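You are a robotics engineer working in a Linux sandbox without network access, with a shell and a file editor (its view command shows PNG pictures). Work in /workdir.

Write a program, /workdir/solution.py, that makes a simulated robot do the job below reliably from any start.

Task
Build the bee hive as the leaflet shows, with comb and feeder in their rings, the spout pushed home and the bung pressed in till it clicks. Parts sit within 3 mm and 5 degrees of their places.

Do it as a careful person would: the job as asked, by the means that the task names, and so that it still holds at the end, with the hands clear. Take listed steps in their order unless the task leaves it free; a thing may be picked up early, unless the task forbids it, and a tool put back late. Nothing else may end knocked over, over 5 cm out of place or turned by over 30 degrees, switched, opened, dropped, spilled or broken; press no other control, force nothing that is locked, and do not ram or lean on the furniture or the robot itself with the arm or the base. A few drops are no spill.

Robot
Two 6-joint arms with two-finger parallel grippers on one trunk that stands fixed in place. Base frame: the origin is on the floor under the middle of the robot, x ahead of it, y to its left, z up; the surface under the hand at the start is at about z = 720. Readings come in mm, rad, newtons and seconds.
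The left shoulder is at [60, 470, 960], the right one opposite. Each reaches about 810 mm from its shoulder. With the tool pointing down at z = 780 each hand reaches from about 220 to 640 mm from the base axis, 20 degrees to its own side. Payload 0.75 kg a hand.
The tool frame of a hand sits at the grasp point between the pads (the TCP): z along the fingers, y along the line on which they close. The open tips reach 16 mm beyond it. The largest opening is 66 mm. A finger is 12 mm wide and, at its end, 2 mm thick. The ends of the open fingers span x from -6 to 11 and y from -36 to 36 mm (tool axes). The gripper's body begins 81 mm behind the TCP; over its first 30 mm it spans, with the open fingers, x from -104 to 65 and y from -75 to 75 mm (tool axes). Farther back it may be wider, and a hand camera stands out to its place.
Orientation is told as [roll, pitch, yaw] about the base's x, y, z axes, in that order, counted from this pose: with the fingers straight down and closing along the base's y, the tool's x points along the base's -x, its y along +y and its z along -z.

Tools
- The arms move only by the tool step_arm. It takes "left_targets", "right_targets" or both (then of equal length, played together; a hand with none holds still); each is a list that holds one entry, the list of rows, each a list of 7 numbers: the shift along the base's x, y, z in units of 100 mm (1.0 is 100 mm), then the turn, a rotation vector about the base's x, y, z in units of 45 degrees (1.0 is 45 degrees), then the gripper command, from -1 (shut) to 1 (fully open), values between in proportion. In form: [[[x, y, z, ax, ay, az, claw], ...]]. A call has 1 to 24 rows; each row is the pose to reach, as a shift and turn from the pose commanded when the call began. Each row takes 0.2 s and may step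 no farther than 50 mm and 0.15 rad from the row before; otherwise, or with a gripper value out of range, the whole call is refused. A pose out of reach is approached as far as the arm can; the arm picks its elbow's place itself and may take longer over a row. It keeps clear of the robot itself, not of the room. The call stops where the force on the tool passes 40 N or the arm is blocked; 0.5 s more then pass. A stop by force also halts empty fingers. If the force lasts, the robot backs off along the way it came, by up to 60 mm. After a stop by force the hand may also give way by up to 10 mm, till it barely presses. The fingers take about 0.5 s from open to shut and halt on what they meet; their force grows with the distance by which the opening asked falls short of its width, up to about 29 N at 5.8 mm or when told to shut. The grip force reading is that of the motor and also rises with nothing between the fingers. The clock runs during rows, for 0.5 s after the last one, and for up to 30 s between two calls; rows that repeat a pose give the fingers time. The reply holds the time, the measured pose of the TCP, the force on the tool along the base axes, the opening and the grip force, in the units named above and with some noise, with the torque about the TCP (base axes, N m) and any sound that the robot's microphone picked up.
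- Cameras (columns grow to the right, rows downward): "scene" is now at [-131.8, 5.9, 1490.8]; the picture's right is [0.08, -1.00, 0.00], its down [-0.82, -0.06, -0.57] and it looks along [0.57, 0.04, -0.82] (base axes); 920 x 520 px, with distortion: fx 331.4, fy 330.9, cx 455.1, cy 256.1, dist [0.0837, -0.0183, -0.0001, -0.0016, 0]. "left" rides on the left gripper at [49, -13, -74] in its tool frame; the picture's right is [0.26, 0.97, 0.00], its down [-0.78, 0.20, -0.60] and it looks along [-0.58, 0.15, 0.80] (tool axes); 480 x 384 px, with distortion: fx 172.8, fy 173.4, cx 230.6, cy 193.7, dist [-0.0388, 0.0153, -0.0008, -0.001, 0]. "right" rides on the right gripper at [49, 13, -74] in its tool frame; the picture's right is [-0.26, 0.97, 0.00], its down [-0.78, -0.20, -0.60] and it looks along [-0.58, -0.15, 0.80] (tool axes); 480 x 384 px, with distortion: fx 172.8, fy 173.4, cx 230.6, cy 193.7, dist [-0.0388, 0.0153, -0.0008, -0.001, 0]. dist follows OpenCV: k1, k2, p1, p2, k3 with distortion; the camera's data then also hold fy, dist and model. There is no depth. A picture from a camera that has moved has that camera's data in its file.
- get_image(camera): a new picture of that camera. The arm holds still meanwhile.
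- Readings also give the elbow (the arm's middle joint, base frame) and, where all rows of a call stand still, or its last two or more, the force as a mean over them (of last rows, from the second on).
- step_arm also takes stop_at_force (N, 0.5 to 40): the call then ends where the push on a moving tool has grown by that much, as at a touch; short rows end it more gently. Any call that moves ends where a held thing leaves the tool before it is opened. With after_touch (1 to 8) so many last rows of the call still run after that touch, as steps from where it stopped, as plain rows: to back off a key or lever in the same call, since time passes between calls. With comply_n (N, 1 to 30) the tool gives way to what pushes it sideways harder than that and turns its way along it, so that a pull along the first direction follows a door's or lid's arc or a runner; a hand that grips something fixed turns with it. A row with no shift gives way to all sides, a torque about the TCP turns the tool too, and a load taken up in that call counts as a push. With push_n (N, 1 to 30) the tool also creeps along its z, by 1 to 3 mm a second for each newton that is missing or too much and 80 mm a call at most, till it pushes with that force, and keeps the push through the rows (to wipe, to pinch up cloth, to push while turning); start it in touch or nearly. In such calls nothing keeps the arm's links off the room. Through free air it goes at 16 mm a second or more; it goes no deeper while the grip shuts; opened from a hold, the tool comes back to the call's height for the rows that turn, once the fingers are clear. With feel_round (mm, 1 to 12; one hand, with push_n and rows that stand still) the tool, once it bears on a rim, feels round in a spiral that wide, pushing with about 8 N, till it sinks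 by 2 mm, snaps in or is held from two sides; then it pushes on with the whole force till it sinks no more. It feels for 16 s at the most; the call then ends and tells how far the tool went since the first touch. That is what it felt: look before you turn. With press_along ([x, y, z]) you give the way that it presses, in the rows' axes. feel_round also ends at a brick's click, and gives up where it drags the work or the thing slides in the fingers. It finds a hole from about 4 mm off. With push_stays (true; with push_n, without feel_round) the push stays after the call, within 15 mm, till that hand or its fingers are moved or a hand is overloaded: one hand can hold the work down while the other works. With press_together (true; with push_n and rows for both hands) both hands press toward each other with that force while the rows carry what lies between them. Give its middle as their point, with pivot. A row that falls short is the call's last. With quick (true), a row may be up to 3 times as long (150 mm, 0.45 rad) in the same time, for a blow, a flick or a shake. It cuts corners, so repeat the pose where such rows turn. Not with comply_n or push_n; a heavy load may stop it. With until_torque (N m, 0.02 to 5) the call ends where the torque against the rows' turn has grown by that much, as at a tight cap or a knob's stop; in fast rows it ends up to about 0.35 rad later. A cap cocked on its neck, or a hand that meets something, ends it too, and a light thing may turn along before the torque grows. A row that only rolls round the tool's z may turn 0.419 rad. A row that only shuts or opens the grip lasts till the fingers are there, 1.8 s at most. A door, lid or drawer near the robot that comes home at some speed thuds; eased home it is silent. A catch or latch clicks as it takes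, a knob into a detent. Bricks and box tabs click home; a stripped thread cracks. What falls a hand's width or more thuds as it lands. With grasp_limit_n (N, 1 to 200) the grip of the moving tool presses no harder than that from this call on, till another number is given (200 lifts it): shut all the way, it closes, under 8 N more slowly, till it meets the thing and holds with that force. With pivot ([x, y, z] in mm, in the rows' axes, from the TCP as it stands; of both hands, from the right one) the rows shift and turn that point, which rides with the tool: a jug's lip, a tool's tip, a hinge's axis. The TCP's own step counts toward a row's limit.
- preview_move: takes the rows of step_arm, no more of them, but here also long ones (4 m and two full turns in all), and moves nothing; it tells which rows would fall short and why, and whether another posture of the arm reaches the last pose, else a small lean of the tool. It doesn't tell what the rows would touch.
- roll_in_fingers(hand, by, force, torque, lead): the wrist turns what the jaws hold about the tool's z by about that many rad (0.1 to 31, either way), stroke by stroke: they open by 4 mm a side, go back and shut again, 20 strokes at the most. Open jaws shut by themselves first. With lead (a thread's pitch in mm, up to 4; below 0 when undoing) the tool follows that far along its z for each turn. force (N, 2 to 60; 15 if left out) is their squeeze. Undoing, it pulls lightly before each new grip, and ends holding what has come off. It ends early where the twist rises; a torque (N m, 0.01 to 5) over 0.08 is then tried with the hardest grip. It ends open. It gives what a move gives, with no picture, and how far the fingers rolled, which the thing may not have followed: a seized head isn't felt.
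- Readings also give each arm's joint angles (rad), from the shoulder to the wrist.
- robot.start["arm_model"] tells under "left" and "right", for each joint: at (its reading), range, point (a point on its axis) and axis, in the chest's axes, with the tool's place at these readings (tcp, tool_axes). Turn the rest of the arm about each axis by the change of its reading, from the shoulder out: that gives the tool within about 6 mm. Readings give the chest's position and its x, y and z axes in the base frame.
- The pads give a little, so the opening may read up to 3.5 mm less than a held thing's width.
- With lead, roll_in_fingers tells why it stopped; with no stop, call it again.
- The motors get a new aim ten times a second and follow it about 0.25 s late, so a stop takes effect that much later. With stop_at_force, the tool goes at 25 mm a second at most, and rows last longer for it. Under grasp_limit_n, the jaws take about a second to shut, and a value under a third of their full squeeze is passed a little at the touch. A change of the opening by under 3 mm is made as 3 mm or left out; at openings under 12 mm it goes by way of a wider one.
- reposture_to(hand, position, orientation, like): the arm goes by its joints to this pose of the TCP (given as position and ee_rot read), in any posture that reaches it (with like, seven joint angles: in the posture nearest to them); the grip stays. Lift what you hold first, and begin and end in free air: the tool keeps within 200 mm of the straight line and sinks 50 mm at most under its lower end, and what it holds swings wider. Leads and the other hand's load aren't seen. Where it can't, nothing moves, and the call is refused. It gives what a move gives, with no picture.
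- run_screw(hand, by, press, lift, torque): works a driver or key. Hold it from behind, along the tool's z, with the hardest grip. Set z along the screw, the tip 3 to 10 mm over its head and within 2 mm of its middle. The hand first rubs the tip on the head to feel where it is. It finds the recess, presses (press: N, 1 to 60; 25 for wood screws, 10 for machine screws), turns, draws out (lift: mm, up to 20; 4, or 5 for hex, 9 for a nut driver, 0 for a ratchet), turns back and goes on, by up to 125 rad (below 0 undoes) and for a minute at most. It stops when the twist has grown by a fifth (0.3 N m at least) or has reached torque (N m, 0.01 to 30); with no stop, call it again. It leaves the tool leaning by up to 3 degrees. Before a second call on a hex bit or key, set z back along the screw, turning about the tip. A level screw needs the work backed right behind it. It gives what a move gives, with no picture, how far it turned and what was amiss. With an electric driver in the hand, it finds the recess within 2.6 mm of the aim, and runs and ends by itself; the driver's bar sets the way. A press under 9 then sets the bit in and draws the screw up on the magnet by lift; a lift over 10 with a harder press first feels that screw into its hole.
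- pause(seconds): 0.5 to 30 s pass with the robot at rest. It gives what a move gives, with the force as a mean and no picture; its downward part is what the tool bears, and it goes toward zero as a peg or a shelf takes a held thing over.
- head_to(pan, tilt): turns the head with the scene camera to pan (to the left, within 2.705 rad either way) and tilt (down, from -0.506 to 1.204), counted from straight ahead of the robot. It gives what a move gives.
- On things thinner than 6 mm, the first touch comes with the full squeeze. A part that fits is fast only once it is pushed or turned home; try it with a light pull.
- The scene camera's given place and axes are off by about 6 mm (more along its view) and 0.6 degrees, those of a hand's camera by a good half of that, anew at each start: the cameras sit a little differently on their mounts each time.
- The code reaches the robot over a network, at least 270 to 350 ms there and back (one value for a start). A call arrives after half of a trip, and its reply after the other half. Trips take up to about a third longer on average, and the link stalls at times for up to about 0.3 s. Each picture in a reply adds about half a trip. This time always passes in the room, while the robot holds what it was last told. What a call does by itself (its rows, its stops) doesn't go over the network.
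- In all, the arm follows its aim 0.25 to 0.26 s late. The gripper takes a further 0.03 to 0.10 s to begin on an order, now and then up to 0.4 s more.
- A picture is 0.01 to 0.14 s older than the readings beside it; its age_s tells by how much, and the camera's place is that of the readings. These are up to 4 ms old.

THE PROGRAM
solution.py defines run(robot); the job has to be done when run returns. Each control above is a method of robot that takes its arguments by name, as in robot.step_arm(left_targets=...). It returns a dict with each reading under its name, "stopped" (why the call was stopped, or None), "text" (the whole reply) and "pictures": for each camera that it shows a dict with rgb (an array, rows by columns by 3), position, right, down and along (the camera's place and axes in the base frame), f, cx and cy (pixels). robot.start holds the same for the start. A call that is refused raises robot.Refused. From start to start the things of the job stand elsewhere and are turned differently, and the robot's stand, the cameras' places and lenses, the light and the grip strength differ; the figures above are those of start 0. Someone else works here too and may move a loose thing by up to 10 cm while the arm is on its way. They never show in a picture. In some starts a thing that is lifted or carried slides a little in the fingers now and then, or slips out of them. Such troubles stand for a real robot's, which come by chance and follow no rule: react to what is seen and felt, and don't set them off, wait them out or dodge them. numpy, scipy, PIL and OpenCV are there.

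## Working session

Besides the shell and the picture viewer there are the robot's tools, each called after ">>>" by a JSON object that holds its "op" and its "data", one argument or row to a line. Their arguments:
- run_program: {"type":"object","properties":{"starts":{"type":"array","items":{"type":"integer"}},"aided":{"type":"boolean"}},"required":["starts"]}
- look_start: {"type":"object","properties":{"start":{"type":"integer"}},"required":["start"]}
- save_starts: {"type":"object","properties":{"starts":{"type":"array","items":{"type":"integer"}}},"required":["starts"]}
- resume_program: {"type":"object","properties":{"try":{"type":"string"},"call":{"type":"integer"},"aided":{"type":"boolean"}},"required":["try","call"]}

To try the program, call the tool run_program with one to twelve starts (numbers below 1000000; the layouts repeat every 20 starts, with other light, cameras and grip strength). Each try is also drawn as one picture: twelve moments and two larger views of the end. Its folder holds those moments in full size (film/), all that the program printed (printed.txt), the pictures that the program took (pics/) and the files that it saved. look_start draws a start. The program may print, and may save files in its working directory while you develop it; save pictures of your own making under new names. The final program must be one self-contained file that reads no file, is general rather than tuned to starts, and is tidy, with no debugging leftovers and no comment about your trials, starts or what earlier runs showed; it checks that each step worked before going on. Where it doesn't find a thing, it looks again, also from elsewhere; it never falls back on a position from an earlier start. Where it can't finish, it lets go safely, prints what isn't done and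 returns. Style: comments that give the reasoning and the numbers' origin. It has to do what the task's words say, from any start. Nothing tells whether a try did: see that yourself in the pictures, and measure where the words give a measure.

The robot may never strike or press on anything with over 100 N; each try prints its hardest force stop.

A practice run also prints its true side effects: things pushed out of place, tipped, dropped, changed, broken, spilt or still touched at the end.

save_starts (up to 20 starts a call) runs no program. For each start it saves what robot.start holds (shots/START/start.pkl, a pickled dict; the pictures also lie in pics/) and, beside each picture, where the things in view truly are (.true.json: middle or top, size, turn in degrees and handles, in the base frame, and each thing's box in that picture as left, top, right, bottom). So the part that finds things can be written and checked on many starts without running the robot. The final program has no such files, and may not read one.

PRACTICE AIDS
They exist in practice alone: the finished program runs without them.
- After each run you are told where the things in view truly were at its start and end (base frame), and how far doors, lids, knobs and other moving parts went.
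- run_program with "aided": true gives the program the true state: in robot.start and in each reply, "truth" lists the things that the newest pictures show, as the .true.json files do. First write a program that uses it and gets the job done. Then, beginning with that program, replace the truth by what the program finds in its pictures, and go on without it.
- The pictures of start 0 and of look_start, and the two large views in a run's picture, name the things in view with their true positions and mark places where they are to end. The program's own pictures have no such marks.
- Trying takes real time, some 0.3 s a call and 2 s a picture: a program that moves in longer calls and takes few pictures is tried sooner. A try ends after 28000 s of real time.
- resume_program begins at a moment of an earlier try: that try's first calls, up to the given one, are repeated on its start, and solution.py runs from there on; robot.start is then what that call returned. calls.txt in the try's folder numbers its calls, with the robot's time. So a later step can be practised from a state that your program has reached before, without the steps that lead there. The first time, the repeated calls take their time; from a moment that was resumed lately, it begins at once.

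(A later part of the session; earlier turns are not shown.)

```bash
cd /workdir; cat src/e_world.py
```

```text
# ---------------------------------------------------------------- the estimate

# The joints read wrong by an offset that stays, chiefly in the wrist (the 2 to 6
# degrees of the robot's data), and by a wobble that changes with posture and load.
OFFSET = np.array([1.2, 0.5, 0.5, 3.0, 2.5, 3.0]) * DEG
WOBBLE = np.array([0.03, 0.04, 0.04, 0.07, 0.07, 0.07]) * DEG
FOUND = 0.2         # the least search score that is worth a closer look
GOOD_FIT = 0.38     # share of edges met plus a quarter of the score; wood grain stays below it


class World:
    """A Kalman filter over a tree of frames: tools, cameras and parts.

    Each frame but the tools has a parent (None is the base), a pose in it, and
    six states for a twist of that pose. A held part hangs on its tool, a built
    one on the floor, so a picture of any of them tells about all that it rides on.
    """

    def __init__(self):
        blocks = [f'{side} {kind}' for side in SIDES for kind in ('offset', 'wobble', 'camera')]
        blocks += ['scene camera', *SHAPES]
        self.slot = {name: slice(6 * i, 6 * i + 6) for i, name in enumerate(blocks)}
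        self.P = np.zeros((6 * len(blocks),) * 2)
        self.parent, self.local, self.errors = {}, {}, {}
        self.q, self.opening = {}, {}
        for side in SIDES:
            for kind, sigma in (('offset', OFFSET), ('wobble', WOBBLE)):
                self.errors[f'{side} {kind}'] = np.zeros(6)
                self.loosen(f'{side} {kind}', np.diag(sigma ** 2))

    def parts(self):
        return [name for name in SHAPES if name in self.local]

    def error(self, side):
        return self.errors[f'{side} offset'] + self.errors[f'{side} wobble']

    def joints(self, side):
        return self.q[side] + self.error(side)

    def read(self, side, q):
        """Takes new joint readings. The wobble is renewed over some 0.3 rad of travel."""
        keep = np.exp(-np.abs(q - self.q.get(side, q)).max() / 0.3)
        self.q[side], name = q, f'{side} wobble'
        self.errors[name] *= keep
        self.P[self.slot[name]] *= keep
        self.P[:, self.slot[name]] *= keep
        self.loosen(name, (1 - keep ** 2) * np.diag(WOBBLE ** 2))

    def locate(self, name):
        """A frame's pose, and its twist about the base's origin by each state."""
        if name is None or name in SIDES:
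            T, J = np.eye(4), np.zeros((6, len(self.P)))
            if name:
                T = forward(name, self.joints(name))
                for kind in ('offset', 'wobble'):
                    J[:, self.slot[f'{name} {kind}']] = jacobian(name, self.joints(name))
            return T, J
        T, J = self.locate(self.parent[name])
        T = T @ self.local[name]
        J[:, self.slot[name]] += adjoint(T)
        return T, J

    def pose(self, name):
        return self.locate(name)[0]

    def relative(self, a, b):
        """The pose of b in a, and the twist of b in its own frame by each state."""
        (A, JA), (B, JB) = self.locate(a), self.locate(b)
        return inv(A) @ B, adjoint(inv(B)) @ (JB - JA)

    def doubt(self, a, b):
        J = self.relative(a, b)[1]
        return J @ self.P @ J.T

    def loosen(self, name, covariance):
        self.P[self.slot[name], self.slot[name]] += covariance

    def put(self, name, parent, T, covariance):
        """Forgets what was known of a frame and starts it anew."""
        self.parent[name], self.local[name] = parent, T
        self.P[self.slot[name]] = self.P[:, self.slot[name]] = 0
        self.loosen(name, covariance)

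    def forget(self, name):
        self.local.pop(name, None)
        self.parent.pop(name, None)

    def attach(self, name, parent, covariance):
        """Hangs a part on another frame, where it is now."""
        A = np.eye(len(self.P))
        self.local[name], A[self.slot[name]] = self.relative(parent, name)
        self.parent[name], self.P = parent, A @ self.P @ A.T
        self.loosen(name, covariance)

    def reframe(self, name, T):
        """Moves a part's frame by T within the part, which looks the same that way."""
        A = np.eye(len(self.P))
        A[self.slot[name], self.slot[name]] = adjoint(inv(T))
        self.local[name], self.P = self.local[name] @ T, A @ self.P @ A.T

    def pinch(self, name, side, G):
        """Hangs a part on a hand that has shut on it, aiming at the grasp G.

        The flat pads centre the part and square it up. How it lies in their plane stays open.
        """
        self.attach(name, side, spread((0.5, 3, 0.5), (3, 1, 3), G @ PAD))
        fixed = [1, 3, 5]

        def measure():
            T, J = self.relative(name, side)
            return twist(inv(T) @ G)[fixed], J[fixed]

        self.update(measure, spread(0.5, (1.2, 0, 0.7))[fixed][:, fixed])

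    def slip(self, name, amount):
        """Allows that a part has slid by so many mm: between the pads, or on what it lies on."""
        if self.parent[name] in SIDES:
            slide = spread((1, 0.15, 1), (0.5, 1.2, 0.2), inv(self.local[name]) @ PAD)
        else:
            slide = spread((1, 1, 0), (0, 0, 0.5), inv(self.rest(name)))
        self.loosen(name, amount ** 2 * slide)

    def update(self, measure, R, gate=np.inf):
        """Takes in measure() = (residual, its Jacobian), unless it is too unlikely."""
        total = np.zeros(len(self.P))
        for _ in range(3):
            residual, H = measure()
            innovation = residual + H @ total
            weight = np.linalg.inv(H @ self.P @ H.T + R)
            if not total.any() and innovation @ weight @ innovation > gate:
                return False
            K = self.P @ H.T @ weight
            step = K @ innovation - total
            total += step
            for name in self.errors:
                self.errors[name] += step[self.slot[name]]
            for name in self.local:
                self.local[name] = self.local[name] @ nudge(step[self.slot[name]])
        A = np.eye(len(self.P)) - K @ H
        self.P = A @ self.P @ A.T + K @ R @ K.T
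        return True

    def rest(self, name):
        """The way of resting that a part's pose is nearest to."""
        upright = self.pose(name)[2, 2]
        return min(SHAPES[name].rests, key=lambda rest: abs(rest[2, 2] - upright))

    def footprint(self, name):
        return self.pose(name) @ inv(self.rest(name))

    def area(self):
        """Corners of the table's top as far as the leaflet. The boards lie about its middle."""
        if not all(board in self.local for board in BOARDS):
            return np.array([270.0, -680]), np.array([720.0, 680])
        middle = np.mean([self.pose(board)[:2, 3] for board in BOARDS], 0)
        return middle - (205, 540), middle + (215, 540)

    def ground(self, name, T):
        """The height of the table or board under a part at T; None if that is not sure."""
        if name in BOARDS:
            return TABLE_Z
        points = apply(T, np.vstack([SHAPES[name].centre, SHAPES[name].skin]))
        for board in BOARDS:
            if board not in self.local:
                return None
            inside = (150, 155) - np.abs(apply(inv(self.pose(board)), points)[:, :2])
            # A hollow frame has no hold under its middle, so at a corner it tips sooner.
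            if inside[0].min() > 10 and (inside[0].sum() > 80 or name != 'blue frame'):
                return TABLE_Z + BOARD_H
            if inside.min(1).max() > -5:
                return None
        return TABLE_Z

    def framed(self, point):
        """Whether a point lies between the walls of a frame."""
        return any(norm(self.pose(name)[:2, 3] - point[:2]) < INNER for name in self.parts() if 'frame' in name)

    def aloft(self, name):
        """Whether a part is on something higher than a board, or has fallen into a frame."""
        foot = self.footprint(name)[:3, 3]
        return foot[2] > TABLE_Z + 2 * BOARD_H + 2 or (SHAPES[name].round and self.framed(foot))

    def stand(self, name):
        """Takes in that a loose part stands level on the table or on a board, if it can be so."""
        if SHAPES[name].round and lying(self.pose(name)):
            self.reframe(name, turn(Z, heading(self.pose(name)[2, :3])))
        if self.aloft(name):
            return
        height, sigma = self.ground(name, self.pose(name)), np.array([0.2, 0.15 * DEG, 0.15 * DEG])
        if height is None:
            height, sigma = TABLE_Z + BOARD_H / 2, np.array([3, 4 * DEG, 4 * DEG])
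        elif self.rest(name) is not SHAPES[name].rests[0]:      # a tapered part lies at a slant
            sigma = np.array([1, 6 * DEG, 6 * DEG])

        def measure():
            F, J = self.footprint(name), self.locate(name)[1]
            rise = np.r_[Z, np.cross(F[:3, 3], Z)] @ J
            return np.r_[height - F[2, 3], np.cross(F[:3, 2], Z)[:2]], np.vstack([rise, J[3:5]])

        self.update(measure, np.diag(sigma ** 2), gate=30)

    def groups(self, leave_out=()):
        """Groups for Solids of all parts and arms but the named ones."""
        groups = [(self.pose(name), SHAPES[name].solids)
                  for name in self.parts() if name not in leave_out]
        for side in SIDES:
            if side not in leave_out:
                groups += arm_solids(side, self.joints(side), self.opening[side])
        return groups

    def sight(self, picture, name):
        view = inv(self.pose(f'{picture.camera} camera'))
        # A board lies under the other parts, and a misplaced one would hide their feet.
        groups = self.groups((name, *BOARDS))
        blockers = Solids([(view @ T, rows) for T, rows in groups])
        return Sight(picture, SHAPES.get(name, FINGERTIPS), blockers)

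    def score(self, picture, name, reach=1):
        """How well a picture bears out a part's pose. A half-hidden round part fits any corner."""
        sight, T = self.sight(picture, name), self.relative(f'{picture.camera} camera', name)[0]
        return sight.match(T, reach)[0] * (sight.edges(T)[1] if sight.shape.round else 1)

    def track(self, picture, name, untwin=False):
        """Fits a part near its expected pose and takes that in; tells whether it could.

        Given a hand's name it fits the open fingertips, which places that hand's camera.
        """
        camera, sight = f'{picture.camera} camera', self.sight(picture, name)
        shape = sight.shape
        T, doubt = self.relative(camera, name)[0], self.doubt(camera, name)
        centre = apply(T, shape.centre)
        about = adjoint(shift(*-shape.centre))
        sigma = np.sqrt((about @ doubt @ about.T).diagonal())
        reach = 3 * sigma[:3].max() * picture.K[0, 0] / norm(centre)
        starts = [T] + (sight.hunt(T, doubt + spread(0.1, 0.1), int(min(reach, 45))) if reach > 3 else [])

        def merit(fit):
            x = twist(inv(T) @ fit[0])
            surprise = x @ np.linalg.solve(doubt + spread(0.5, 0.5), x)
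            return fit[3] * min(1, 3 * sight.edges(fit[0])[1]) - 0.002 * surprise

        T, information, pull, met = max((sight.fit(U, 4 * doubt + spread(0.5, 0.5)) for U in starts), key=merit)
        rows, share = sight.edges(T)
        if len(rows) < 15 or (share < 0.2 and reach > 12):
            return False
        # Few edges and a wide hunt both make a chance fit likelier.
        needed = GOOD_FIT + max(0, 4 / len(rows) - 0.06) + 0.04 * (reach > 12 and not shape.round)
        if met + 0.25 * sight.match(T, 0)[0] < needed:
            return False
        if untwin:
            T, information, pull = self.untwin(sight, name, T, information, pull)
        R = np.linalg.inv(information + np.linalg.inv(spread(200, 200)))
        pull = R @ pull

        def measure():
            expected, J = self.relative(camera, name)
            return twist(inv(expected) @ T) + pull, J

        # However many edges there are, blur and shading shift them all by a part of
        # a pixel. That much doubt stays across the view, and in proportion along it.
        bias = (0.15 if picture.camera in SIDES else 0.4) * norm(centre) / picture.K[0, 0]
        # The shape's own errors add to it, and in a partial view no errors cancel.
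        bias = np.hypot(bias, shape.blur) / min(1, 2 * share)
        depth = np.r_[T[:3, :3].T @ centre, 0 * Z] * bias / shape.radius
        R += np.outer(depth, depth) + spread(bias, (1 + shape.round) * bias / shape.radius / DEG,
                                             shift(*rows[:, :3].mean(0)))
        if name in SIDES:       # the fingertips' own outline is known no better than this
            R += spread(0.4, 0.3)
        return self.update(measure, R, gate=35)

    def follow(self, picture, names, slider, amounts):
        """Tracks parts that ride on the slider. While none fits, it allows for ever more of a slide."""
        P = self.P.copy()
        for amount in amounts:
            self.slip(slider, amount)
            if any([self.track(picture, name) for name in names]):
                return True
        self.P = P
        return False

    def untwin(self, sight, name, T, information, pull):
        """Turns a part round if its pegs or its entrance show better that way."""
        shape = SHAPES[name]
        twins = [shift(*shape.centre) @ turn(Z, angle) @ shift(*-shape.centre) for angle in shape.twins]
        support, twin = max(((sight.support(T @ twin), twin) for twin in twins),
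                            key=first, default=(-np.inf, None))
        if support < sight.support(T) + 2:
            return T, information, pull
        self.reframe(name, twin)
        return sight.fit(T @ twin, spread(3, 3), (2, 1.5))[:3]

    def scan(self, picture, name, rest, height, circles, under=()):
        """Looks for a part resting so at this height, within the circles (middle, radius).

        Gives pairs of a score and a pose, the best first. Only the parts under it may overlap it.
        """
        shape, sight = SHAPES[name], self.sight(picture, name)
        camera = self.pose(f'{picture.camera} camera')
        view, middle = inv(camera), apply(rest, shape.centre)
        taken = [(inv(self.pose(other)), SHAPES[other]) for other in self.parts()
                 if other not in (name, *under) and (other in BOARDS) == (name in BOARDS)]
        low, high = self.area()
        yaws = shape.yaws if abs(rest[2, 2]) > 0.99 else range(0, 360, 20 if shape.round else 10)

        def placed(spot, yaw):
            return shift(*spot[:2], height) @ turn(Z, yaw) @ shift(*-middle[:2], 0) @ rest

        def within(spot, margin=0):
            return all(norm(spot[:2] - point[:2]) < radius + margin for point, radius in circles)

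        def attempt(spot, yaw, reach):
            score, T = sight.match(view @ placed(spot, yaw), reach)
            ray = camera[:3, :3] @ apply(T, shape.centre)
            spot = camera[:3, 3] + ray * (height + middle[2] - camera[2, 3]) / ray[2]
            gaps = [norm(np.maximum(np.abs(apply(into, spot) - other.centre) - other.half, 0))
                    for into, other in taken]
            free = min(gaps, default=np.inf) > 0.5 * shape.radius
            return score * (free and within(spot) and (low < spot[:2]).all() and (spot[:2] < high).all()), spot, yaw

        # Within a tile of a ninth of the camera's height the perspective hardly
        # changes, so there the part's picture can simply be shifted about.
        tile = max(20, (camera[2, 3] - height) / 9)
        found = []
        for spot in grid(*map(np.arange, low, high + tile / 2, (tile, tile)), [height + middle[2]]):
            seen = apply(view, spot)
            if not within(spot, tile) or not picture.within(picture.pixels(seen)) or seen[2] < 0.5 * norm(seen):
                continue
            reach = int(min(0.65 * tile * picture.K[0, 0] / seen[2], 30))
            if sight.evidence(view @ placed(spot, yaws[0]), reach)[1].max() > 0.25:
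                found.append(max((attempt(spot, yaw, reach) for yaw in yaws), key=first))
        found.sort(key=first, reverse=True)
        steps = (-5, -2.5, 0, 2.5, 5) if len(yaws) > 1 else (0,)
        results = []
        for _, spot, yaw in found[:8]:
            _, spot, yaw = max((attempt(spot, yaw + step, 4) for step in steps), key=first)
            score, spot, yaw = max((attempt(spot, yaw + twin, 1) for twin in (0, *shape.twins)), key=first)
            results.append((score, placed(spot, yaw)))
        return sorted(results, key=first, reverse=True)

    def search(self, picture, name, circles=(), toppled=False, dropped=False):
        """Like scan(), on the table. A toppled part may rest in any way.

        A dropped one may also be on other parts, or on edge beside the hive if it is flat.
        """
        shape, table = SHAPES[name], TABLE_Z + (name not in BOARDS) * BOARD_H / 2
        if not (toppled or dropped):
            return self.scan(picture, name, shape.rests[0], table, circles)
        hive = [part for part in self.parts() if part == 'floor' or self.parent[part] not in (None, *SIDES)]
        places = [(table, circles)]
        for other in set(self.parts()) - {name} if dropped else ():
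            # The frames look alike from above. One that still shows well has no other lying on it.
            if shape.round or other in hive or self.score(picture, other, 6) < 1.5 * FOUND:
                point = self.pose(other)[:3, 3]
                places += [(point[2] + level, [*circles, (point, 80)], hive if other in hive else [other])
                           for level in SHAPES[other].levels]
        others, points = Solids(self.groups((name, *BOARDS))), np.vstack([shape.skin, shape.body.centre])

        def finds(rests, places, overlap):
            found = []
            for rest, place in itertools.product(rests, places):
                found += [(score, T) for score, T in self.scan(picture, name, rest, *place)
                          if score > FOUND and others.distance(apply(T, points)).min() > -overlap][:2]
            return sorted(found, key=first, reverse=True)

        found = finds(shape.rests, places, 6)
        if shape.round or name == 'floor' or (found and found[0][0] > 1.5 * FOUND):
            return found
        on_edge = [turn(X, tilt) @ shift(0, HALF, 0) @ turn(Z, angle)
                   for tilt in (30, 50, 70, 90) for angle in (0, 90)[:1 + (name == 'lid')]]
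        return found[:2] + finds(on_edge, [(table, [*circles, (self.pose('floor')[:3, 3], 200)], hive)], np.inf)
```

```bash
cd /workdir; grep -n "rests" src/b_shapes.py; sed -n 1,200p src/b_shapes.py; cat dev/m8.py | head -40
```

```text
70:    which the part looks nearly the same, rests its poses over its footprint (the
76:                 rests=(np.eye(4),), levels=(), blur=0.25):
78:        self.yaws, self.twins, self.rests, self.levels, self.blur = yaws, twins, rests, levels, blur
182:    rests = [np.eye(4), *(shift(0, 0, -apply(T, np.vstack(edges)[:, :3])[:, 2].min()) @ T for T in tipped),
188:                 [(0, 0, *tier) for tier in tiers], rests=rests[usually_lies:], **more)
244:    # The spout's z runs from its nose to its mouth, and it rests on its side.
252:IN_CHOCKS = SHAPES['spout'].rests[0]
# ---------------------------------------------------------------- the kit
# Sizes are those of the kit, measured from close-up pictures. A part's origin
# is the middle of its underside; x runs from peg to peg and -y is the front.

HALF, INNER = 62.5, 44.5            # a frame's outer and inner half width
PEG_X, PEG_R, PEG_H = 53.5, 4.0, 11.0
FLOOR_H, LID_H, BOARD_H = 26.0, 16.0, 8.0
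HOLE_Z = 22.4                       # the entrance, over the blue frame's underside
SPOUT_SHANK, SPOUT_LENGTH = 16.0, 44.0
BUNG_SHANK, BUNG_H = 12.0, 28.0


def line(a, b, facing=(0, 0, 0), step=5.0):
    """Rows of (point, tangent, the side from which alone the edge shows)."""
    a, b = np.array(a, float), np.array(b, float)
    n = max(2, round(norm(b - a) / step))
    share = np.linspace(0, 1, n + 2)[1:-1, None]
    return np.c_[a + share * (b - a), np.tile(np.r_[unit(b - a), facing], (n, 1))]


def circle(x, y, z, r, facing=(0, 0, 0)):
    a = np.linspace(0, 2 * np.pi, int(np.clip(3 * r, 10, 30)), endpoint=False)
    return np.c_[x + r * np.cos(a), y + r * np.sin(a), z + 0 * a,
                 -np.sin(a), np.cos(a), 0 * a, np.tile(facing, (len(a), 1))]


def ring_edges(inner, outer, z0, z1):
    """A low ring: its foot shows outside on the near side, inside on the far side."""
    rows = [circle(0, 0, z1, inner), circle(0, 0, z1, outer)]
    for r, sign in ((inner, -1), (outer, 1)):
        rows.append(circle(0, 0, z0, r))
        rows[-1][:, 6:] = sign * unit(rows[-1][:, :3] * (1, 1, 0)) - 0.3 * Z
    return rows


def moved(T, rows):
    """Moves rows of a point followed by directions."""
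    turned = rows[:, 3:].reshape(len(rows), -1, 3) @ T[:3, :3].T
    return np.c_[apply(T, rows[:, :3]), turned.reshape(len(rows), -1)]


def box_edges(solid, step=7.0):
    centre, half = np.array(solid[:3]), np.array(solid[3:6])
    corners = [np.array(c) for c in itertools.product((-1, 1), repeat=3)]
    return np.vstack([line(centre + a * half, centre + b * half, step=step)
                      for a, b in itertools.combinations(corners, 2) if (a != b).sum() == 1])


def grid(xs, ys, zs):
    return np.array(list(itertools.product(xs, ys, zs)), float)


def spots(points, facing):
    """Rows of (point, normal) at which a surface's colour is looked up."""
    return np.c_[points, np.broadcast_to(facing, points.shape)]


def ring_spots(r, z, facing=None):
    a = np.arange(12) * np.pi / 6
    out = np.c_[np.cos(a), np.sin(a), 0 * a]
    return spots(r * out + z * Z, out if facing is None else facing)


class Shape:
    """What a part fills and what it looks like.

    cones are (x, y, r0, z0, r1, z1): their outlines depend on the viewpoint.
    colours are pairs of a colour's name and spots() of that colour.
    yaws are the turns that a search has to try, twins the further turns after
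    which the part looks nearly the same, rests its poses over its footprint (the
    usual one first), levels the heights at which other parts can lie on it, and
    blur the mm by which its edges may differ from these.
    """

    def __init__(self, solids, edges, colours, cones=(), yaws=(0,), twins=(),
                 rests=(np.eye(4),), levels=(), blur=0.25):
        self.solids, self.edges, self.cones = solids, np.vstack(edges), cones
        self.yaws, self.twins, self.rests, self.levels, self.blur = yaws, twins, rests, levels, blur
        self.spots = np.vstack([points for _, points in colours])
        self.spot_colours = np.concatenate(
            [[list(COLOURS).index(name)] * len(points) for name, points in colours])
        self.body = Solids([(np.eye(4), solids)])
        self.skin = np.vstack([self.edges[::2, :3], self.spots[:, :3]])
        low, high = self.edges[:, :3].min(0), self.edges[:, :3].max(0)
        self.centre, self.half = (low + high) / 2, (high - low) / 2
        self.radius = self.half.max()
        self.round = all(solid[6] for solid in solids)

    def outline(self, eye):
        """Rows of (point, tangent) of the edges that show from the eye."""
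        edges = self.edges
        rows = [edges[((eye - edges[:, :3]) * edges[:, 6:]).sum(1) >= 0, :6]]
        for x, y, r0, z0, r1, z1 in self.cones:
            slope = (r1 - r0) / (z1 - z0)
            cos = (r0 + slope * (eye[2] - z0)) / (np.hypot(eye[0] - x, eye[1] - y) + 1e-9)
            if abs(cos) < 1:
                rise = np.linspace(0, z1 - z0, round((z1 - z0) / 3) + 2)[1:-1, None]
                for a in np.arctan2(eye[1] - y, eye[0] - x) + np.arccos(cos) * np.array([-1, 1]):
                    out = np.array([np.cos(a), np.sin(a), 0])
                    along = Z + slope * out
                    rows.append(np.c_[(x, y, z0) + r0 * out + rise * along,
                                      np.tile(unit(along), (len(rise), 1))])
        rows = np.vstack(rows)
        return rows[~self.body.hide(rows[:, :3], eye)]


def pegs(z):
    """Solids, edges and cones of the two pegs, whose tops are chamfered."""
    xs, neck = (-PEG_X, PEG_X), z + PEG_H - 1.4
    return ([post(x, 0, PEG_R, z, neck) for x in xs] + [post(x, 0, 2.6, neck, z + PEG_H) for x in xs],
            [circle(x, 0, height, PEG_R) for x in xs for height in (z, neck)],
            [(x, 0, PEG_R, z, PEG_R, neck) for x in xs])


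def frame_shape(paint, h, inside=()):
    solids, edges, cones = pegs(h)
    solids += [box(s * INNER, s * HALF, -HALF, HALF, 0, h) for s in (-1, 1)]
    solids += [box(-HALF, HALF, s * INNER, s * HALF, 0, h) for s in (-1, 1)]
    edges += list(inside)
    colours = []
    # The paint stops 1.5 mm short of the wood's edges and stands 0.3 mm proud.
    # Where a painted face shows, the paint's rim is the clearer edge, except at
    # a corner that stands against the background.
    x, y, z0, z1 = HALF - 1.2, -HALF - 0.3, 1.4, h - 1.7
    for angle in (0, 90, 180, 270):
        side = [line((-x, y, z1), (x, y, z1), -Y),
                line((-HALF, -HALF, h), (HALF, -HALF, h), Y),
                line((-INNER, -INNER, h), (INNER, -INNER, h))]
        for s in (-1, 1):
            side += [line((s * x, y, z0), (s * x, y, z1), s * X),
                     line((s * HALF, -HALF, 0), (s * HALF, -HALF, h), -s * X),
                     line((s * 9, y, z0), (s * x, y, z0), -Y)]
        if paint == 'blue' and angle == 0:
            # The entrance lies in a bare patch, 21 wide and 32.4 high.
            side += [line((s * 10.6, y, z0), (s * 10.6, y, 32.4), -Y, 4) for s in (-1, 1)]
            side += [line((-10.6, y, 32.4), (10.6, y, 32.4), -Y, 4),
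                     moved(shift(0, -HALF, HOLE_Z) @ turn(X, 90), circle(0, 0, 0, 7.4, Z))]
        T = turn(Z, angle)
        edges.append(moved(T, np.vstack(side)))
        face = grid((-50, -35, -20, 20, 35, 50), [y], (0.3 * h, 0.7 * h))
        colours += [(paint, moved(T, spots(face, -Y))),
                    ('wood', moved(T, spots(grid((-30, 30), [-PEG_X], [h]), Z)))]
    if paint == 'blue':
        return Shape(solids, edges, colours, cones, range(0, 90, 9), (90, 180, 270), levels=[h + 5])
    solids.append(box(-INNER, INNER, -INNER, INNER, 0, 5))
    return Shape(solids, edges, colours, cones, range(0, 90, 9), (90,), levels=[5, h + 5])


def floor_shape():
    """The origin is under the ring; the landing board adds 30 mm in front."""
    solids, edges, cones = pegs(FLOOR_H)
    plate = box(-HALF, HALF, -HALF - 30, HALF, 14, FLOOR_H)
    solids += [plate, box(-HALF + 6, HALF - 6, -HALF - 25, HALF - 5, 0, 14)]
    edges += [box_edges(plate, 5)] + ring_edges(27, 31, FLOOR_H, FLOOR_H + 5)
    top = grid((-52, -38, 38, 52), (-65, -40, -15, 20, 50), [FLOOR_H])
    return Shape(solids, edges, [('wood', spots(top, Z))], cones, range(0, 180, 9), (180,),
                 levels=[FLOOR_H + 2])


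def lid_shape():
    solids = [box(-HALF, HALF, -HALF, HALF, 0, LID_H)]
    solids += [box(-HALF, HALF, s * 41, s * 57.5, LID_H, 31.5) for s in (-1, 1)]
    edges = [box_edges(solid) for solid in solids]
    edges += [circle(0, 0, LID_H, 9.45)] + [circle(x, 0, LID_H, 4.5) for x in (-PEG_X, PEG_X)]
    xs = (-50, -30, 30, 50)
    colours = [('red', spots(grid(xs + (-10, 10), (-49, 49), [31.5]), Z)),
               ('pink', spots(grid(xs, (-18, 18), [LID_H]), Z))]
    return Shape(solids, edges, colours, yaws=range(0, 180, 9), levels=[LID_H])


def round_shape(colour, tiers, extra=(), slants=(0,), usually_lies=False, **more):
    """A turned part from its tiers (r0, z0, r1, z1).

    It may stand, be upturned, or lie with its x up and its axis dipping by one of the slants.
    """
    edges = [circle(0, 0, z, r) for r, z in np.unique(np.reshape(tiers, (-1, 2)), axis=0)]
    faces = [ring_spots(max(r0, r1), z0 + (z1 - z0) * s)
             for r0, z0, r1, z1 in tiers for s in (0.3, 0.7)]
    (foot_r, foot, _, _), (_, _, top_r, top) = tiers[0], tiers[-1]
    faces += [ring_spots(0.6 * top_r, top, Z), ring_spots(0.6 * foot_r, foot, -Z)]
    tipped = [turn(Y, -90 - slant) @ shift(0, 0, -(foot + top) / 2) for slant in slants]
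    rests = [np.eye(4), *(shift(0, 0, -apply(T, np.vstack(edges)[:, :3])[:, 2].min()) @ T for T in tipped),
             shift(0, 0, foot + top) @ turn(Y, 180)]
    solids = [post(0, 0, (r0 + r1) / 2, z0, z1) for r0, z0, r1, z1 in tiers]
    solids += [post(0, 0, above[0] - 1, below[3] - 1, above[1] + 1) for below, above in zip(tiers, tiers[1:])
               if above[1] > below[3]]
    return Shape(solids, edges + list(extra), [(colour, np.vstack(faces))],
                 [(0, 0, *tier) for tier in tiers], rests=rests[usually_lies:], **more)


def board_shape():
    """A parts board. Its rim, along +y, is on the far side from the robot."""
    solids = [box(-150, 150, -155, 155, 0, BOARD_H), box(-150, 150, 147, 155, 0, 30)]
    top = grid((-138, -70, 0, 70, 138), (-143, -70, 0, 60, 115), [BOARD_H])
    return Shape(solids, [box_edges(solid, 16) for solid in solids],
                 [('grey', spots(top, Z))], yaws=range(-105, -74, 5))


def fingertips_shape():
    """The open fingers' outlines in the tool's frame, as the hands' cameras see them."""
"""offset of the built frames from the floor's axis, at the start of each step: truth and estimate"""
from lib import *
import os
if not os.path.exists('m8.pkl') or len(sys.argv)>1:
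    D=[]
    for d in sorted(glob.glob('/workdir/runs/0[3-9]*/log.pkl')):
        run=d.split('/')[3]
        if run<(sys.argv[1] if len(sys.argv)>1 else '037'): continue
        log=pickle.load(open(d,'rb')); out={}; step=None
        for e in log:
            if e['kind']=='state':
                step=e['step']; w=World(); w.__dict__=pickle.loads(e['state'])['world']
                out.setdefault(step,{'est':{n:w.relative('floor',n)[0][:2,3] for n in w.parts() if w.parent[n] not in (None,*SIDES)}})
            if e['kind']=='call' and e['rep'].get('truth') and step is not None:
                lv={round(t['centre'][2]):(np.array(t['centre'],float),t['yaw']) for t in e['rep']['truth'] if t['name'] in NAMES and 'board' not in t['name'] and t['name'] not in('cork bung','entrance spout','wax comb')}
                if 738 in lv:
                    F=pose(p=lv[738][0])@turn(Z,lv[738][1])@shift(0,15,0); o={z:apply(inv(F),lv[z][0])[:2] for z in (781,834,876,916,910,947) if z in lv}; o['F']=F[:2,3]
                    out[step].setdefault('true',o); out[12]={'true':o}
        D.append((run,out))
    pickle.dump(D,open('m8.pkl','wb'))
D=pickle.load(open('m8.pkl','rb')); Zs={781:'blue frame',834:'green frame',876:'first yellow frame',916:'second yellow frame',910:'feeder',947:'lid'}
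for z in Zs:
    prev=None; print(Zs[z])
    for step in range(5,13):
        A={r:o[step]['true'][z] for r,o in D if step in o and z in o[step].get('true',{}) and norm(o[step]['true'][z])<8}
        if len(A)<10: continue
        B=np.array(list(A.values())); s='  step %d n %d rms %.2f'%(step,len(B),np.sqrt((B**2).sum(1).mean()))
        if prev: C=np.array([A[r]-prev[r] for r in A if r in prev]); s+=' change %.2f'%np.sqrt((C**2).sum(1).mean())
        if step<12:
            nm=lambda o:[n for n in o[step]['est'] if n==Zs[z]]
            E_=np.array([np.r_[o[step]['est'][Zs[z]],A[r]] for r,o in D if r in A and nm(o)]); s+=' est rms %.2f err %.2f'%(np.sqrt((E_[:,:2]**2).sum(1).mean()),np.sqrt(((E_[:,:2]-E_[:,2:])**2).sum(1).mean()))
        print(s); prev=A
```

```bash
cd /workdir; cat dev/wrap.py; cat dev/mk.py; cat dev/ed.py; sed -n 138,160p runs/049_start396*/calls.txt | cut -c1-150
```

```text
# ======== development wrapper
import sys, pickle, time, traceback, base64, zlib
np.set_printoptions(precision=2, suppress=True, linewidth=200)
LOG = []; NOTE = []; CALLS = [CALL0]
def note(*a):
    NOTE.append('[%d] ' % CALLS[0] + ' '.join(('%.2f' % x) if isinstance(x, float) else str(x) for x in a))
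class Tap:
    def __init__(s, r): s.r = r; s.start = r.start; s.Refused = r.Refused
    def __getattr__(s, k):
        f = getattr(s.r, k)
        def g(**kw):
            rep = f(**kw); CALLS[0] += 1
            LOG.append(dict(kind='call', n=CALLS[0], f=k, kw=kw, rep={a: b for a, b in rep.items() if a != 'pictures'}))
            if k == 'get_image': LOG[-1]['pic'] = {a: b for a, b in rep['pictures'][kw['camera']].items() if a != 'rgb'}
            for l in rep['text'].split('\n'):
                if any(w in l.lower() for w in ('sound', 'click', 'thud', 'heard', 'microph')): note('SOUND', l[:200])
            if rep.get('stopped'): note('STOPPED', rep['stopped'])
            return rep
        return g
def _spy(cls, name, after):
    f = getattr(cls, name)
    def g(self, *a, **k):
        r = f(self, *a, **k); after(self, r, *a, **k); return r
    setattr(cls, name, g)
_last = {}
_spy(Sight, 'fit', lambda s, r, *a: r[3] >= _last.get('met', 0) and _last.update(met=r[3], T=r[0], share=s.edges(r[0])[1], score=s.match(r[0], 0)[0]))
_upd = World.update
def upd(self, measure, R, gate=np.inf):
    r, H = measure(); _last['chi'] = float(r @ np.linalg.solve(H @ self.P @ H.T + R, r)); _last['r'] = r
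    return _upd(self, measure, R, gate)
World.update = upd
_trk = World.track
def trk(self, pic, name, *a):
    _last.clear(); LOG.append(dict(kind='track', n=CALLS[0], name=name, cam=pic.camera, world=pickle.dumps(self.__dict__)))
    ok = _trk(self, pic, name, *a); r = _last.get('r', np.zeros(6)); LOG[-1].update(ok=ok, T=_last.get('T'))
    note('  track', pic.camera, name, 'ok' if ok else 'FAIL', 'met %.2f sc %.2f sh %.2f chi %.0f' % (_last['met'], _last['score'], _last['share'], _last.get('chi', -1)), 'r', np.round(r[:3], 1), np.round(r[3:] / DEG, 1))
    return ok
World.track = trk
_spy(World, 'search', lambda s, r, pic, name, *a, **k: note('  search', pic.camera, name, [(round(float(x), 2), F[:3, 3].round().tolist(), round(F[2, 2])) for x, F in r[:2]]))
_spy(Rig, 'settle', lambda s, r, side, T, *a, **k: note('  settle', side, r, (s.world.pose(side)[:3, 3] - T[:3, 3]).round(1)))
_spy(Rig, 'grip', lambda s, r, side, *a, **k: note('grip', side, a, s.world.opening[side], s.reply[side + '_gripper_force']))
_spy(Rig, 'press', lambda s, r, side, T, f, *a, **k: note('  press', side, f, (s.world.pose(side) - T)[:3, 3].round(1), s.reply.get(side + '_mean force')))
_spy(Job, 'plan', lambda s, r, name, *a, **k: r and 'here' not in k and note('plan', name, r.side, float(r.cost), 'G', r.grasp[:3, 3].round(), 'z', r.grasp[:3, 2], 'goal', r.goal[:3, 3].round()))
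_spy(Job, 'plan_drag', lambda s, r, *a: note('drag', r[0], 'z', r[1][:3, 2], 'to', r[2][-1][:3, 3].round(), heading(r[2][0][:3, 0]), heading(r[2][-1][:3, 0])))
_spy(Job, 'to_go', lambda s, r, name: (NOTE[-1].endswith(str(r.round(1))) or note('  to_go', name, r.round(1))))
_miss = miss
def miss(name, T, goal):
    r = _miss(name, T, goal); note('  miss', name, r[0].round(1), float(r[1])); return r
_drv = Rig.drive
def drv(self, side, path, *a, **k):
    e = dict(kind='drive', n=CALLS[0], side=side, q0=self.world.q[side].copy(), aim0=self.aim[side].copy(), trim=self.trim[side].copy(), path=path - self.world.error(side), held=self.held(side), free=(a[0] if a else k.get('free', True)))
    try: return _drv(self, side, path, *a, **k)
    finally: e.update(q1=self.world.q[side].copy(), aim1=self.aim[side].copy()); LOG.append(e)
Rig.drive = drv
_cmd = Rig.command
def cmd(self, side, commands, *a, **k):
    e = dict(kind='cmd', n=CALLS[0], side=side, q0=self.world.q[side].copy(), aim=self.aim[side].copy(), trim=self.trim[side].copy(), commands=np.array(commands), held=self.held(side))
    try: return _cmd(self, side, commands, *a, **k)
    finally: e['q1'] = self.world.q[side].copy(); LOG.append(e)
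Rig.command = cmd
_sb = Setback.__init__
def sb(self, *a): note('SETBACK', *a); Exception.__init__(self, *a)
Setback.__init__ = sb
def _guard(f):
    def g(*a, **k):
        try: return f(*a, **k)
        except Setback: raise
        except Exception: note('CRASH', traceback.format_exc()[-1200:]); raise
    return g
for _n in ('free_hands', 'overview', 'survey', 'clear_site', 'lay_floor', 'place'): setattr(Job, _n, functools.wraps(getattr(Job, _n))(_guard(getattr(Job, _n))))
_steps = Job.steps
def steps(self):
    out = []
    for i, (nm, f) in enumerate(_steps(self)):
        def g(f=f, i=i):
            if i > LAST: raise KeyboardInterrupt
            LOG.append(dict(kind='state', n=CALLS[0], step=i, state=pickle.dumps({k: (v.__dict__ if k == 'world' else v) for k, v in self.__dict__.items() if k not in ('robot', 'reply')})))
            note('=== step', i, getattr(f, '__name__', None) or f.args, 't=%.0f cpu=%.0f' % (self.reply['t'], time.process_time())); return f()
        if i >= FIRST: out.append((nm, g))
    return out
Job.steps = steps
if STATE:
    def init(self, robot):
        d = pickle.loads(zlib.decompress(base64.b64decode(STATE))); w = World(); w.__dict__ = d.pop('world'); self.__dict__.update(d); self.world = w; self.robot = robot; self.reply = robot.start
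    Job.__init__ = init; Job.begin = lambda s: None
    _ov = Job.overview
    Job.overview = lambda s: _ov(s) if CALLS[0] > CALL0 else None
_run = run
def run(robot):
    t0 = time.time()
    try: _run(Tap(robot))
    except KeyboardInterrupt: pass
    except Exception: note(traceback.format_exc()[-1500:] if not isinstance(sys.exc_info()[1], Setback) else 'END ' + str(sys.exc_info()[1]))
    open('notes.txt', 'w').write('\n'.join(NOTE) + '\n'); pickle.dump(LOG, open('log.pkl', 'wb'))
    print('real %.0f s, cpu %.0f s, calls %d' % (time.time() - t0, time.process_time(), CALLS[0]), '|', NOTE[-1][-300:])
"""mk.py [last step] [run first-step] [exp.py]: builds solution.py with the dev wrapper"""
import sys,glob,pickle,base64,zlib
src=''.join(open(f).read() for f in sorted(glob.glob('/workdir/src/[a-z]_*.py')))
exp=open('/workdir/dev/'+sys.argv.pop()).read() if sys.argv[-1].endswith('.py') and len(sys.argv)>1 else ''
last=int(sys.argv[1]) if len(sys.argv)>1 else 99; first=0; state=''; call=0
if len(sys.argv)>2:
    first=int(sys.argv[3]); d=glob.glob(f'/workdir/runs/{sys.argv[2]}*')[0]
    e=[e for e in pickle.load(open(d+'/log.pkl','rb')) if e['kind']=='state' and e['step']==first][0]
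    state=base64.b64encode(zlib.compress(e['state'])).decode(); call=e['n']; print('resume',d.split('/')[-1],'call',call)
open('/workdir/solution.py','w').write(src+exp+f'\nLAST={last}; FIRST={first}; CALL0={call}; STATE={state!r}\n'+open('/workdir/dev/wrap.py').read())
def sub(f,a,b,n=1):
    p='/workdir/'+(f if '/' in f else 'src/'+f); s=open(p).read(); assert s.count(a)>=1 and (n==0 or s.count(a)==n),(f,s.count(a),a[:60]); open(p,'w').write(s.replace(a,b))
def span(f,a,b,new):
    p='/workdir/'+(f if '/' in f else 'src/'+f); s=open(p).read(); i=s.index(a); j=s.index(b,i) if b else len(s); open(p,'w').write(s[:i]+new+s[j:])
138 309.4 s step_arm
139 309.8 s get_image
140 315.4 s step_arm
141 315.8 s get_image
142 319.0 s step_arm
143 320.4 s pause
144 322.0 s step_arm
145 324.1 s step_arm
146 326.9 s step_arm
147 331.2 s step_arm
148 331.6 s get_image
149 336.0 s step_arm
150 336.3 s get_image
151 342.7 s step_arm
152 343.1 s get_image
153 348.3 s step_arm
154 348.6 s get_image
155 356.1 s step_arm
156 359.1 s step_arm
157 359.5 s get_image
158 366.1 s step_arm
159 366.5 s get_image
160 372.1 s step_arm
```

```bash
cd /workdir/dev; cat > m11.py <<'E'
"""offsets from the floor's axis and from the part below, last truth seen"""
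from lib import *
Zs={762:'comb',781:'blue',834:'green',876:'y1',916:'y2',910:'feeder',947:'lid',949:'bung'}
for group in (['04[3-8]'],['049']):
    D={z:[] for z in Zs}
    for d in sorted(glob.glob('/workdir/runs/%s*/log.pkl'%group[0])):
        log=pickle.load(open(d,'rb')); last={}
        for e in log:
            if e['kind']=='call' and e['rep'].get('truth'):
                lv={round(t['centre'][2]):(np.array(t['centre'],float),t['yaw']) for t in e['rep']['truth'] if t['name'] in NAMES and 'board' not in t['name'] and t['name'] not in('entrance spout',)}
                if 738 in lv:
                    F=pose(p=lv[738][0])@turn(Z,lv[738][1])@shift(0,15,0)
                    for z in Zs:
                        if z in lv and norm(apply(inv(F),lv[z][0])[:2])<8: last[z]=apply(inv(F),lv[z][0])[:2]
        for z in last: D[z].append(last[z])
    print(group)
    for z in Zs:
        B=np.array(D[z])
        if len(B): print('  ',Zs[z],len(B),'mean',B.mean(0),'rms %.2f'%np.sqrt((B**2).sum(1).mean()),'top',np.sort(norm(B))[::-1][:5])
E
python3 m11.py
```

```text
['04[3-8]']
   comb 38 mean [-0.61  0.85] rms 1.68 top [2.69 2.67 2.47 2.45 2.35]
   blue 38 mean [0.11 0.03] rms 0.88 top [1.45 1.42 1.38 1.28 1.28]
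   green 38 mean [0.18 0.01] rms 1.03 top [1.98 1.54 1.45 1.42 1.38]
   y1 36 mean [ 0.07 -0.03] rms 1.30 top [2.37 2.27 1.98 1.98 1.8 ]
   y2 36 mean [ 0.03 -0.01] rms 1.51 top [2.98 2.32 2.27 2.21 2.21]
   feeder 36 mean [-0.25  0.33] rms 2.28 top [3.57 3.39 3.17 3.13 3.13]
   lid 36 mean [-0.17  0.14] rms 1.76 top [3.19 2.98 2.79 2.73 2.49]
   bung 36 mean [-0.13  0.1 ] rms 1.76 top [3.19 2.98 2.79 2.73 2.49]
['049']
   comb 10 mean [-0.77  0.76] rms 1.81 top [2.8  2.25 2.1  1.99 1.9 ]
   blue 9 mean [0.33 0.04] rms 0.73 top [1.43 0.76 0.74 0.68 0.67]
   green 9 mean [0.36 0.28] rms 1.18 top [1.73 1.61 1.43 1.24 1.22]
   y1 9 mean [0.17 0.39] rms 1.35 top [1.84 1.73 1.68 1.28 1.24]
   y2 9 mean [0.33 0.68] rms 1.86 top [2.69 2.28 2.   2.   1.73]
   feeder 9 mean [-0.05  0.27] rms 2.07 top [3.24 2.76 2.59 2.1  1.71]
   lid 9 mean [0.22 0.49] rms 1.74 top [2.64 2.28 2.06 1.84 1.76]
   bung 9 mean [0.22 0.49] rms 1.74 top [2.64 2.28 2.06 1.84 1.76]
```

```bash
cd /workdir/dev; cat > p7.py <<'E'
from lib import *
import built
R=Run('049_start396')
def world_at(n):
    es=[e for e in R.tracks if e['n']==n]
    return R.world(es[0]) if es else None
truth=np.array([466,408,784.])
for n in (150,154,157,159):
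    w=world_at(n); pic=R.pic(n); name='blue frame'; shape=SHAPES[name]
    on_edge=[turn(X,tilt)@shift(0,HALF,0) for tilt in (15,30,50,70,90)]
    for circles in ([(np.array([470,430,0.]),130)],[]):
        t=time.time(); out=[]
        for tilt,rest in zip((15,30,50,70,90),on_edge):
            r=w.scan(pic,name,rest,TABLE_Z+4,circles,[p for p in w.parts()])
            if r: out.append((tilt,round(r[0][0],2),apply(r[0][1],shape.centre).round().tolist(),r[0][1][:3,2].round(2).tolist()))
        print(n,len(circles),'%.0fs'%(time.time()-t),out)
E
python3 p7.py
```

```text
150 1 29s [(15, np.float32(0.16), [477.0, 409.0, 774.0], [-0.08, 0.25, 0.97]), (30, np.float32(0.18), [466.0, 409.0, 786.0], [-0.04, 0.5, 0.87]), (50, np.float32(0.17), [430.0, 360.0, 795.0], [-0.13, 0.75, 0.64]), (70, np.float32(0.19), [486.0, 340.0, 795.0], [-0.08, 0.94, 0.34]), (90, np.float32(0.19), [477.0, 325.0, 786.0], [-0.13, 0.99, 0.0])]
150 0 33s [(15, np.float32(0.16), [477.0, 409.0, 774.0], [-0.08, 0.25, 0.97]), (30, np.float32(0.18), [466.0, 409.0, 786.0], [-0.04, 0.5, 0.87]), (50, np.float32(0.17), [430.0, 360.0, 795.0], [-0.13, 0.75, 0.64]), (70, np.float32(0.19), [486.0, 340.0, 795.0], [-0.08, 0.94, 0.34]), (90, np.float32(0.19), [477.0, 325.0, 786.0], [-0.13, 0.99, 0.0])]
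154 1 31s [(15, np.float32(0.19), [416.0, 355.0, 774.0], [-0.01, -0.26, 0.97]), (30, np.float32(0.25), [412.0, 358.0, 786.0], [0.0, -0.5, 0.87]), (50, np.float32(0.19), [417.0, 368.0, 795.0], [-0.07, -0.76, 0.64]), (70, np.float32(0.18), [441.0, 381.0, 795.0], [0.0, 0.94, 0.34]), (90, np.float32(0.16), [424.0, 327.0, 786.0], [0.04, 1.0, 0.0])]
154 0 40s [(15, np.float32(0.25), [474.0, 272.0, 774.0], [0.03, -0.26, 0.97]), (30, np.float32(0.3), [528.0, 304.0, 786.0], [0.49, -0.11, 0.87]), (50, np.float32(0.26), [492.0, 280.0, 795.0], [0.73, -0.23, 0.64]), (70, np.float32(0.25), [477.0, 292.0, 795.0], [0.94, -0.08, 0.34]), (90, np.float32(0.21), [469.0, 296.0, 786.0], [1.0, 0.09, 0.0])]
157 1 10s [(15, np.float32(0.4), [465.0, 411.0, 774.0], [-0.02, 0.26, 0.97]), (30, np.float32(0.29), [467.0, 405.0, 786.0], [-0.07, 0.5, 0.87]), (50, np.float32(0.17), [488.0, 311.0, 795.0], [-0.77, 0.0, 0.64]), (70, np.float32(0.13), [478.0, 313.0, 795.0], [-0.94, -0.04, 0.34]), (90, np.float32(0.15), [383.0, 340.0, 786.0], [-0.22, -0.98, 0.0])]
157 0 11s [(15, np.float32(0.4), [465.0, 411.0, 774.0], [-0.02, 0.26, 0.97]), (30, np.float32(0.45), [502.0, 276.0, 786.0], [-0.5, 0.07, 0.87]), (50, np.float32(0.24), [510.0, 286.0, 795.0], [-0.75, -0.17, 0.64]), (70, np.float32(0.13), [478.0, 313.0, 795.0], [-0.94, -0.04, 0.34]), (90, np.float32(0.15), [383.0, 340.0, 786.0], [-0.22, -0.98, 0.0])]
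159 1 5s [(15, np.float32(0.21), [571.0, 424.0, 774.0], [-0.02, 0.26, 0.97]), (30, np.float32(0.15), [454.0, 492.0, 786.0], [-0.38, 0.32, 0.87])]
159 0 13s [(15, np.float32(0.21), [571.0, 424.0, 774.0], [-0.02, 0.26, 0.97]), (30, np.float32(0.15), [454.0, 492.0, 786.0], [-0.38, 0.32, 0.87]), (70, np.float32(0.1), [535.0, -261.0, 795.0], [0.04, 0.94, 0.34])]
```

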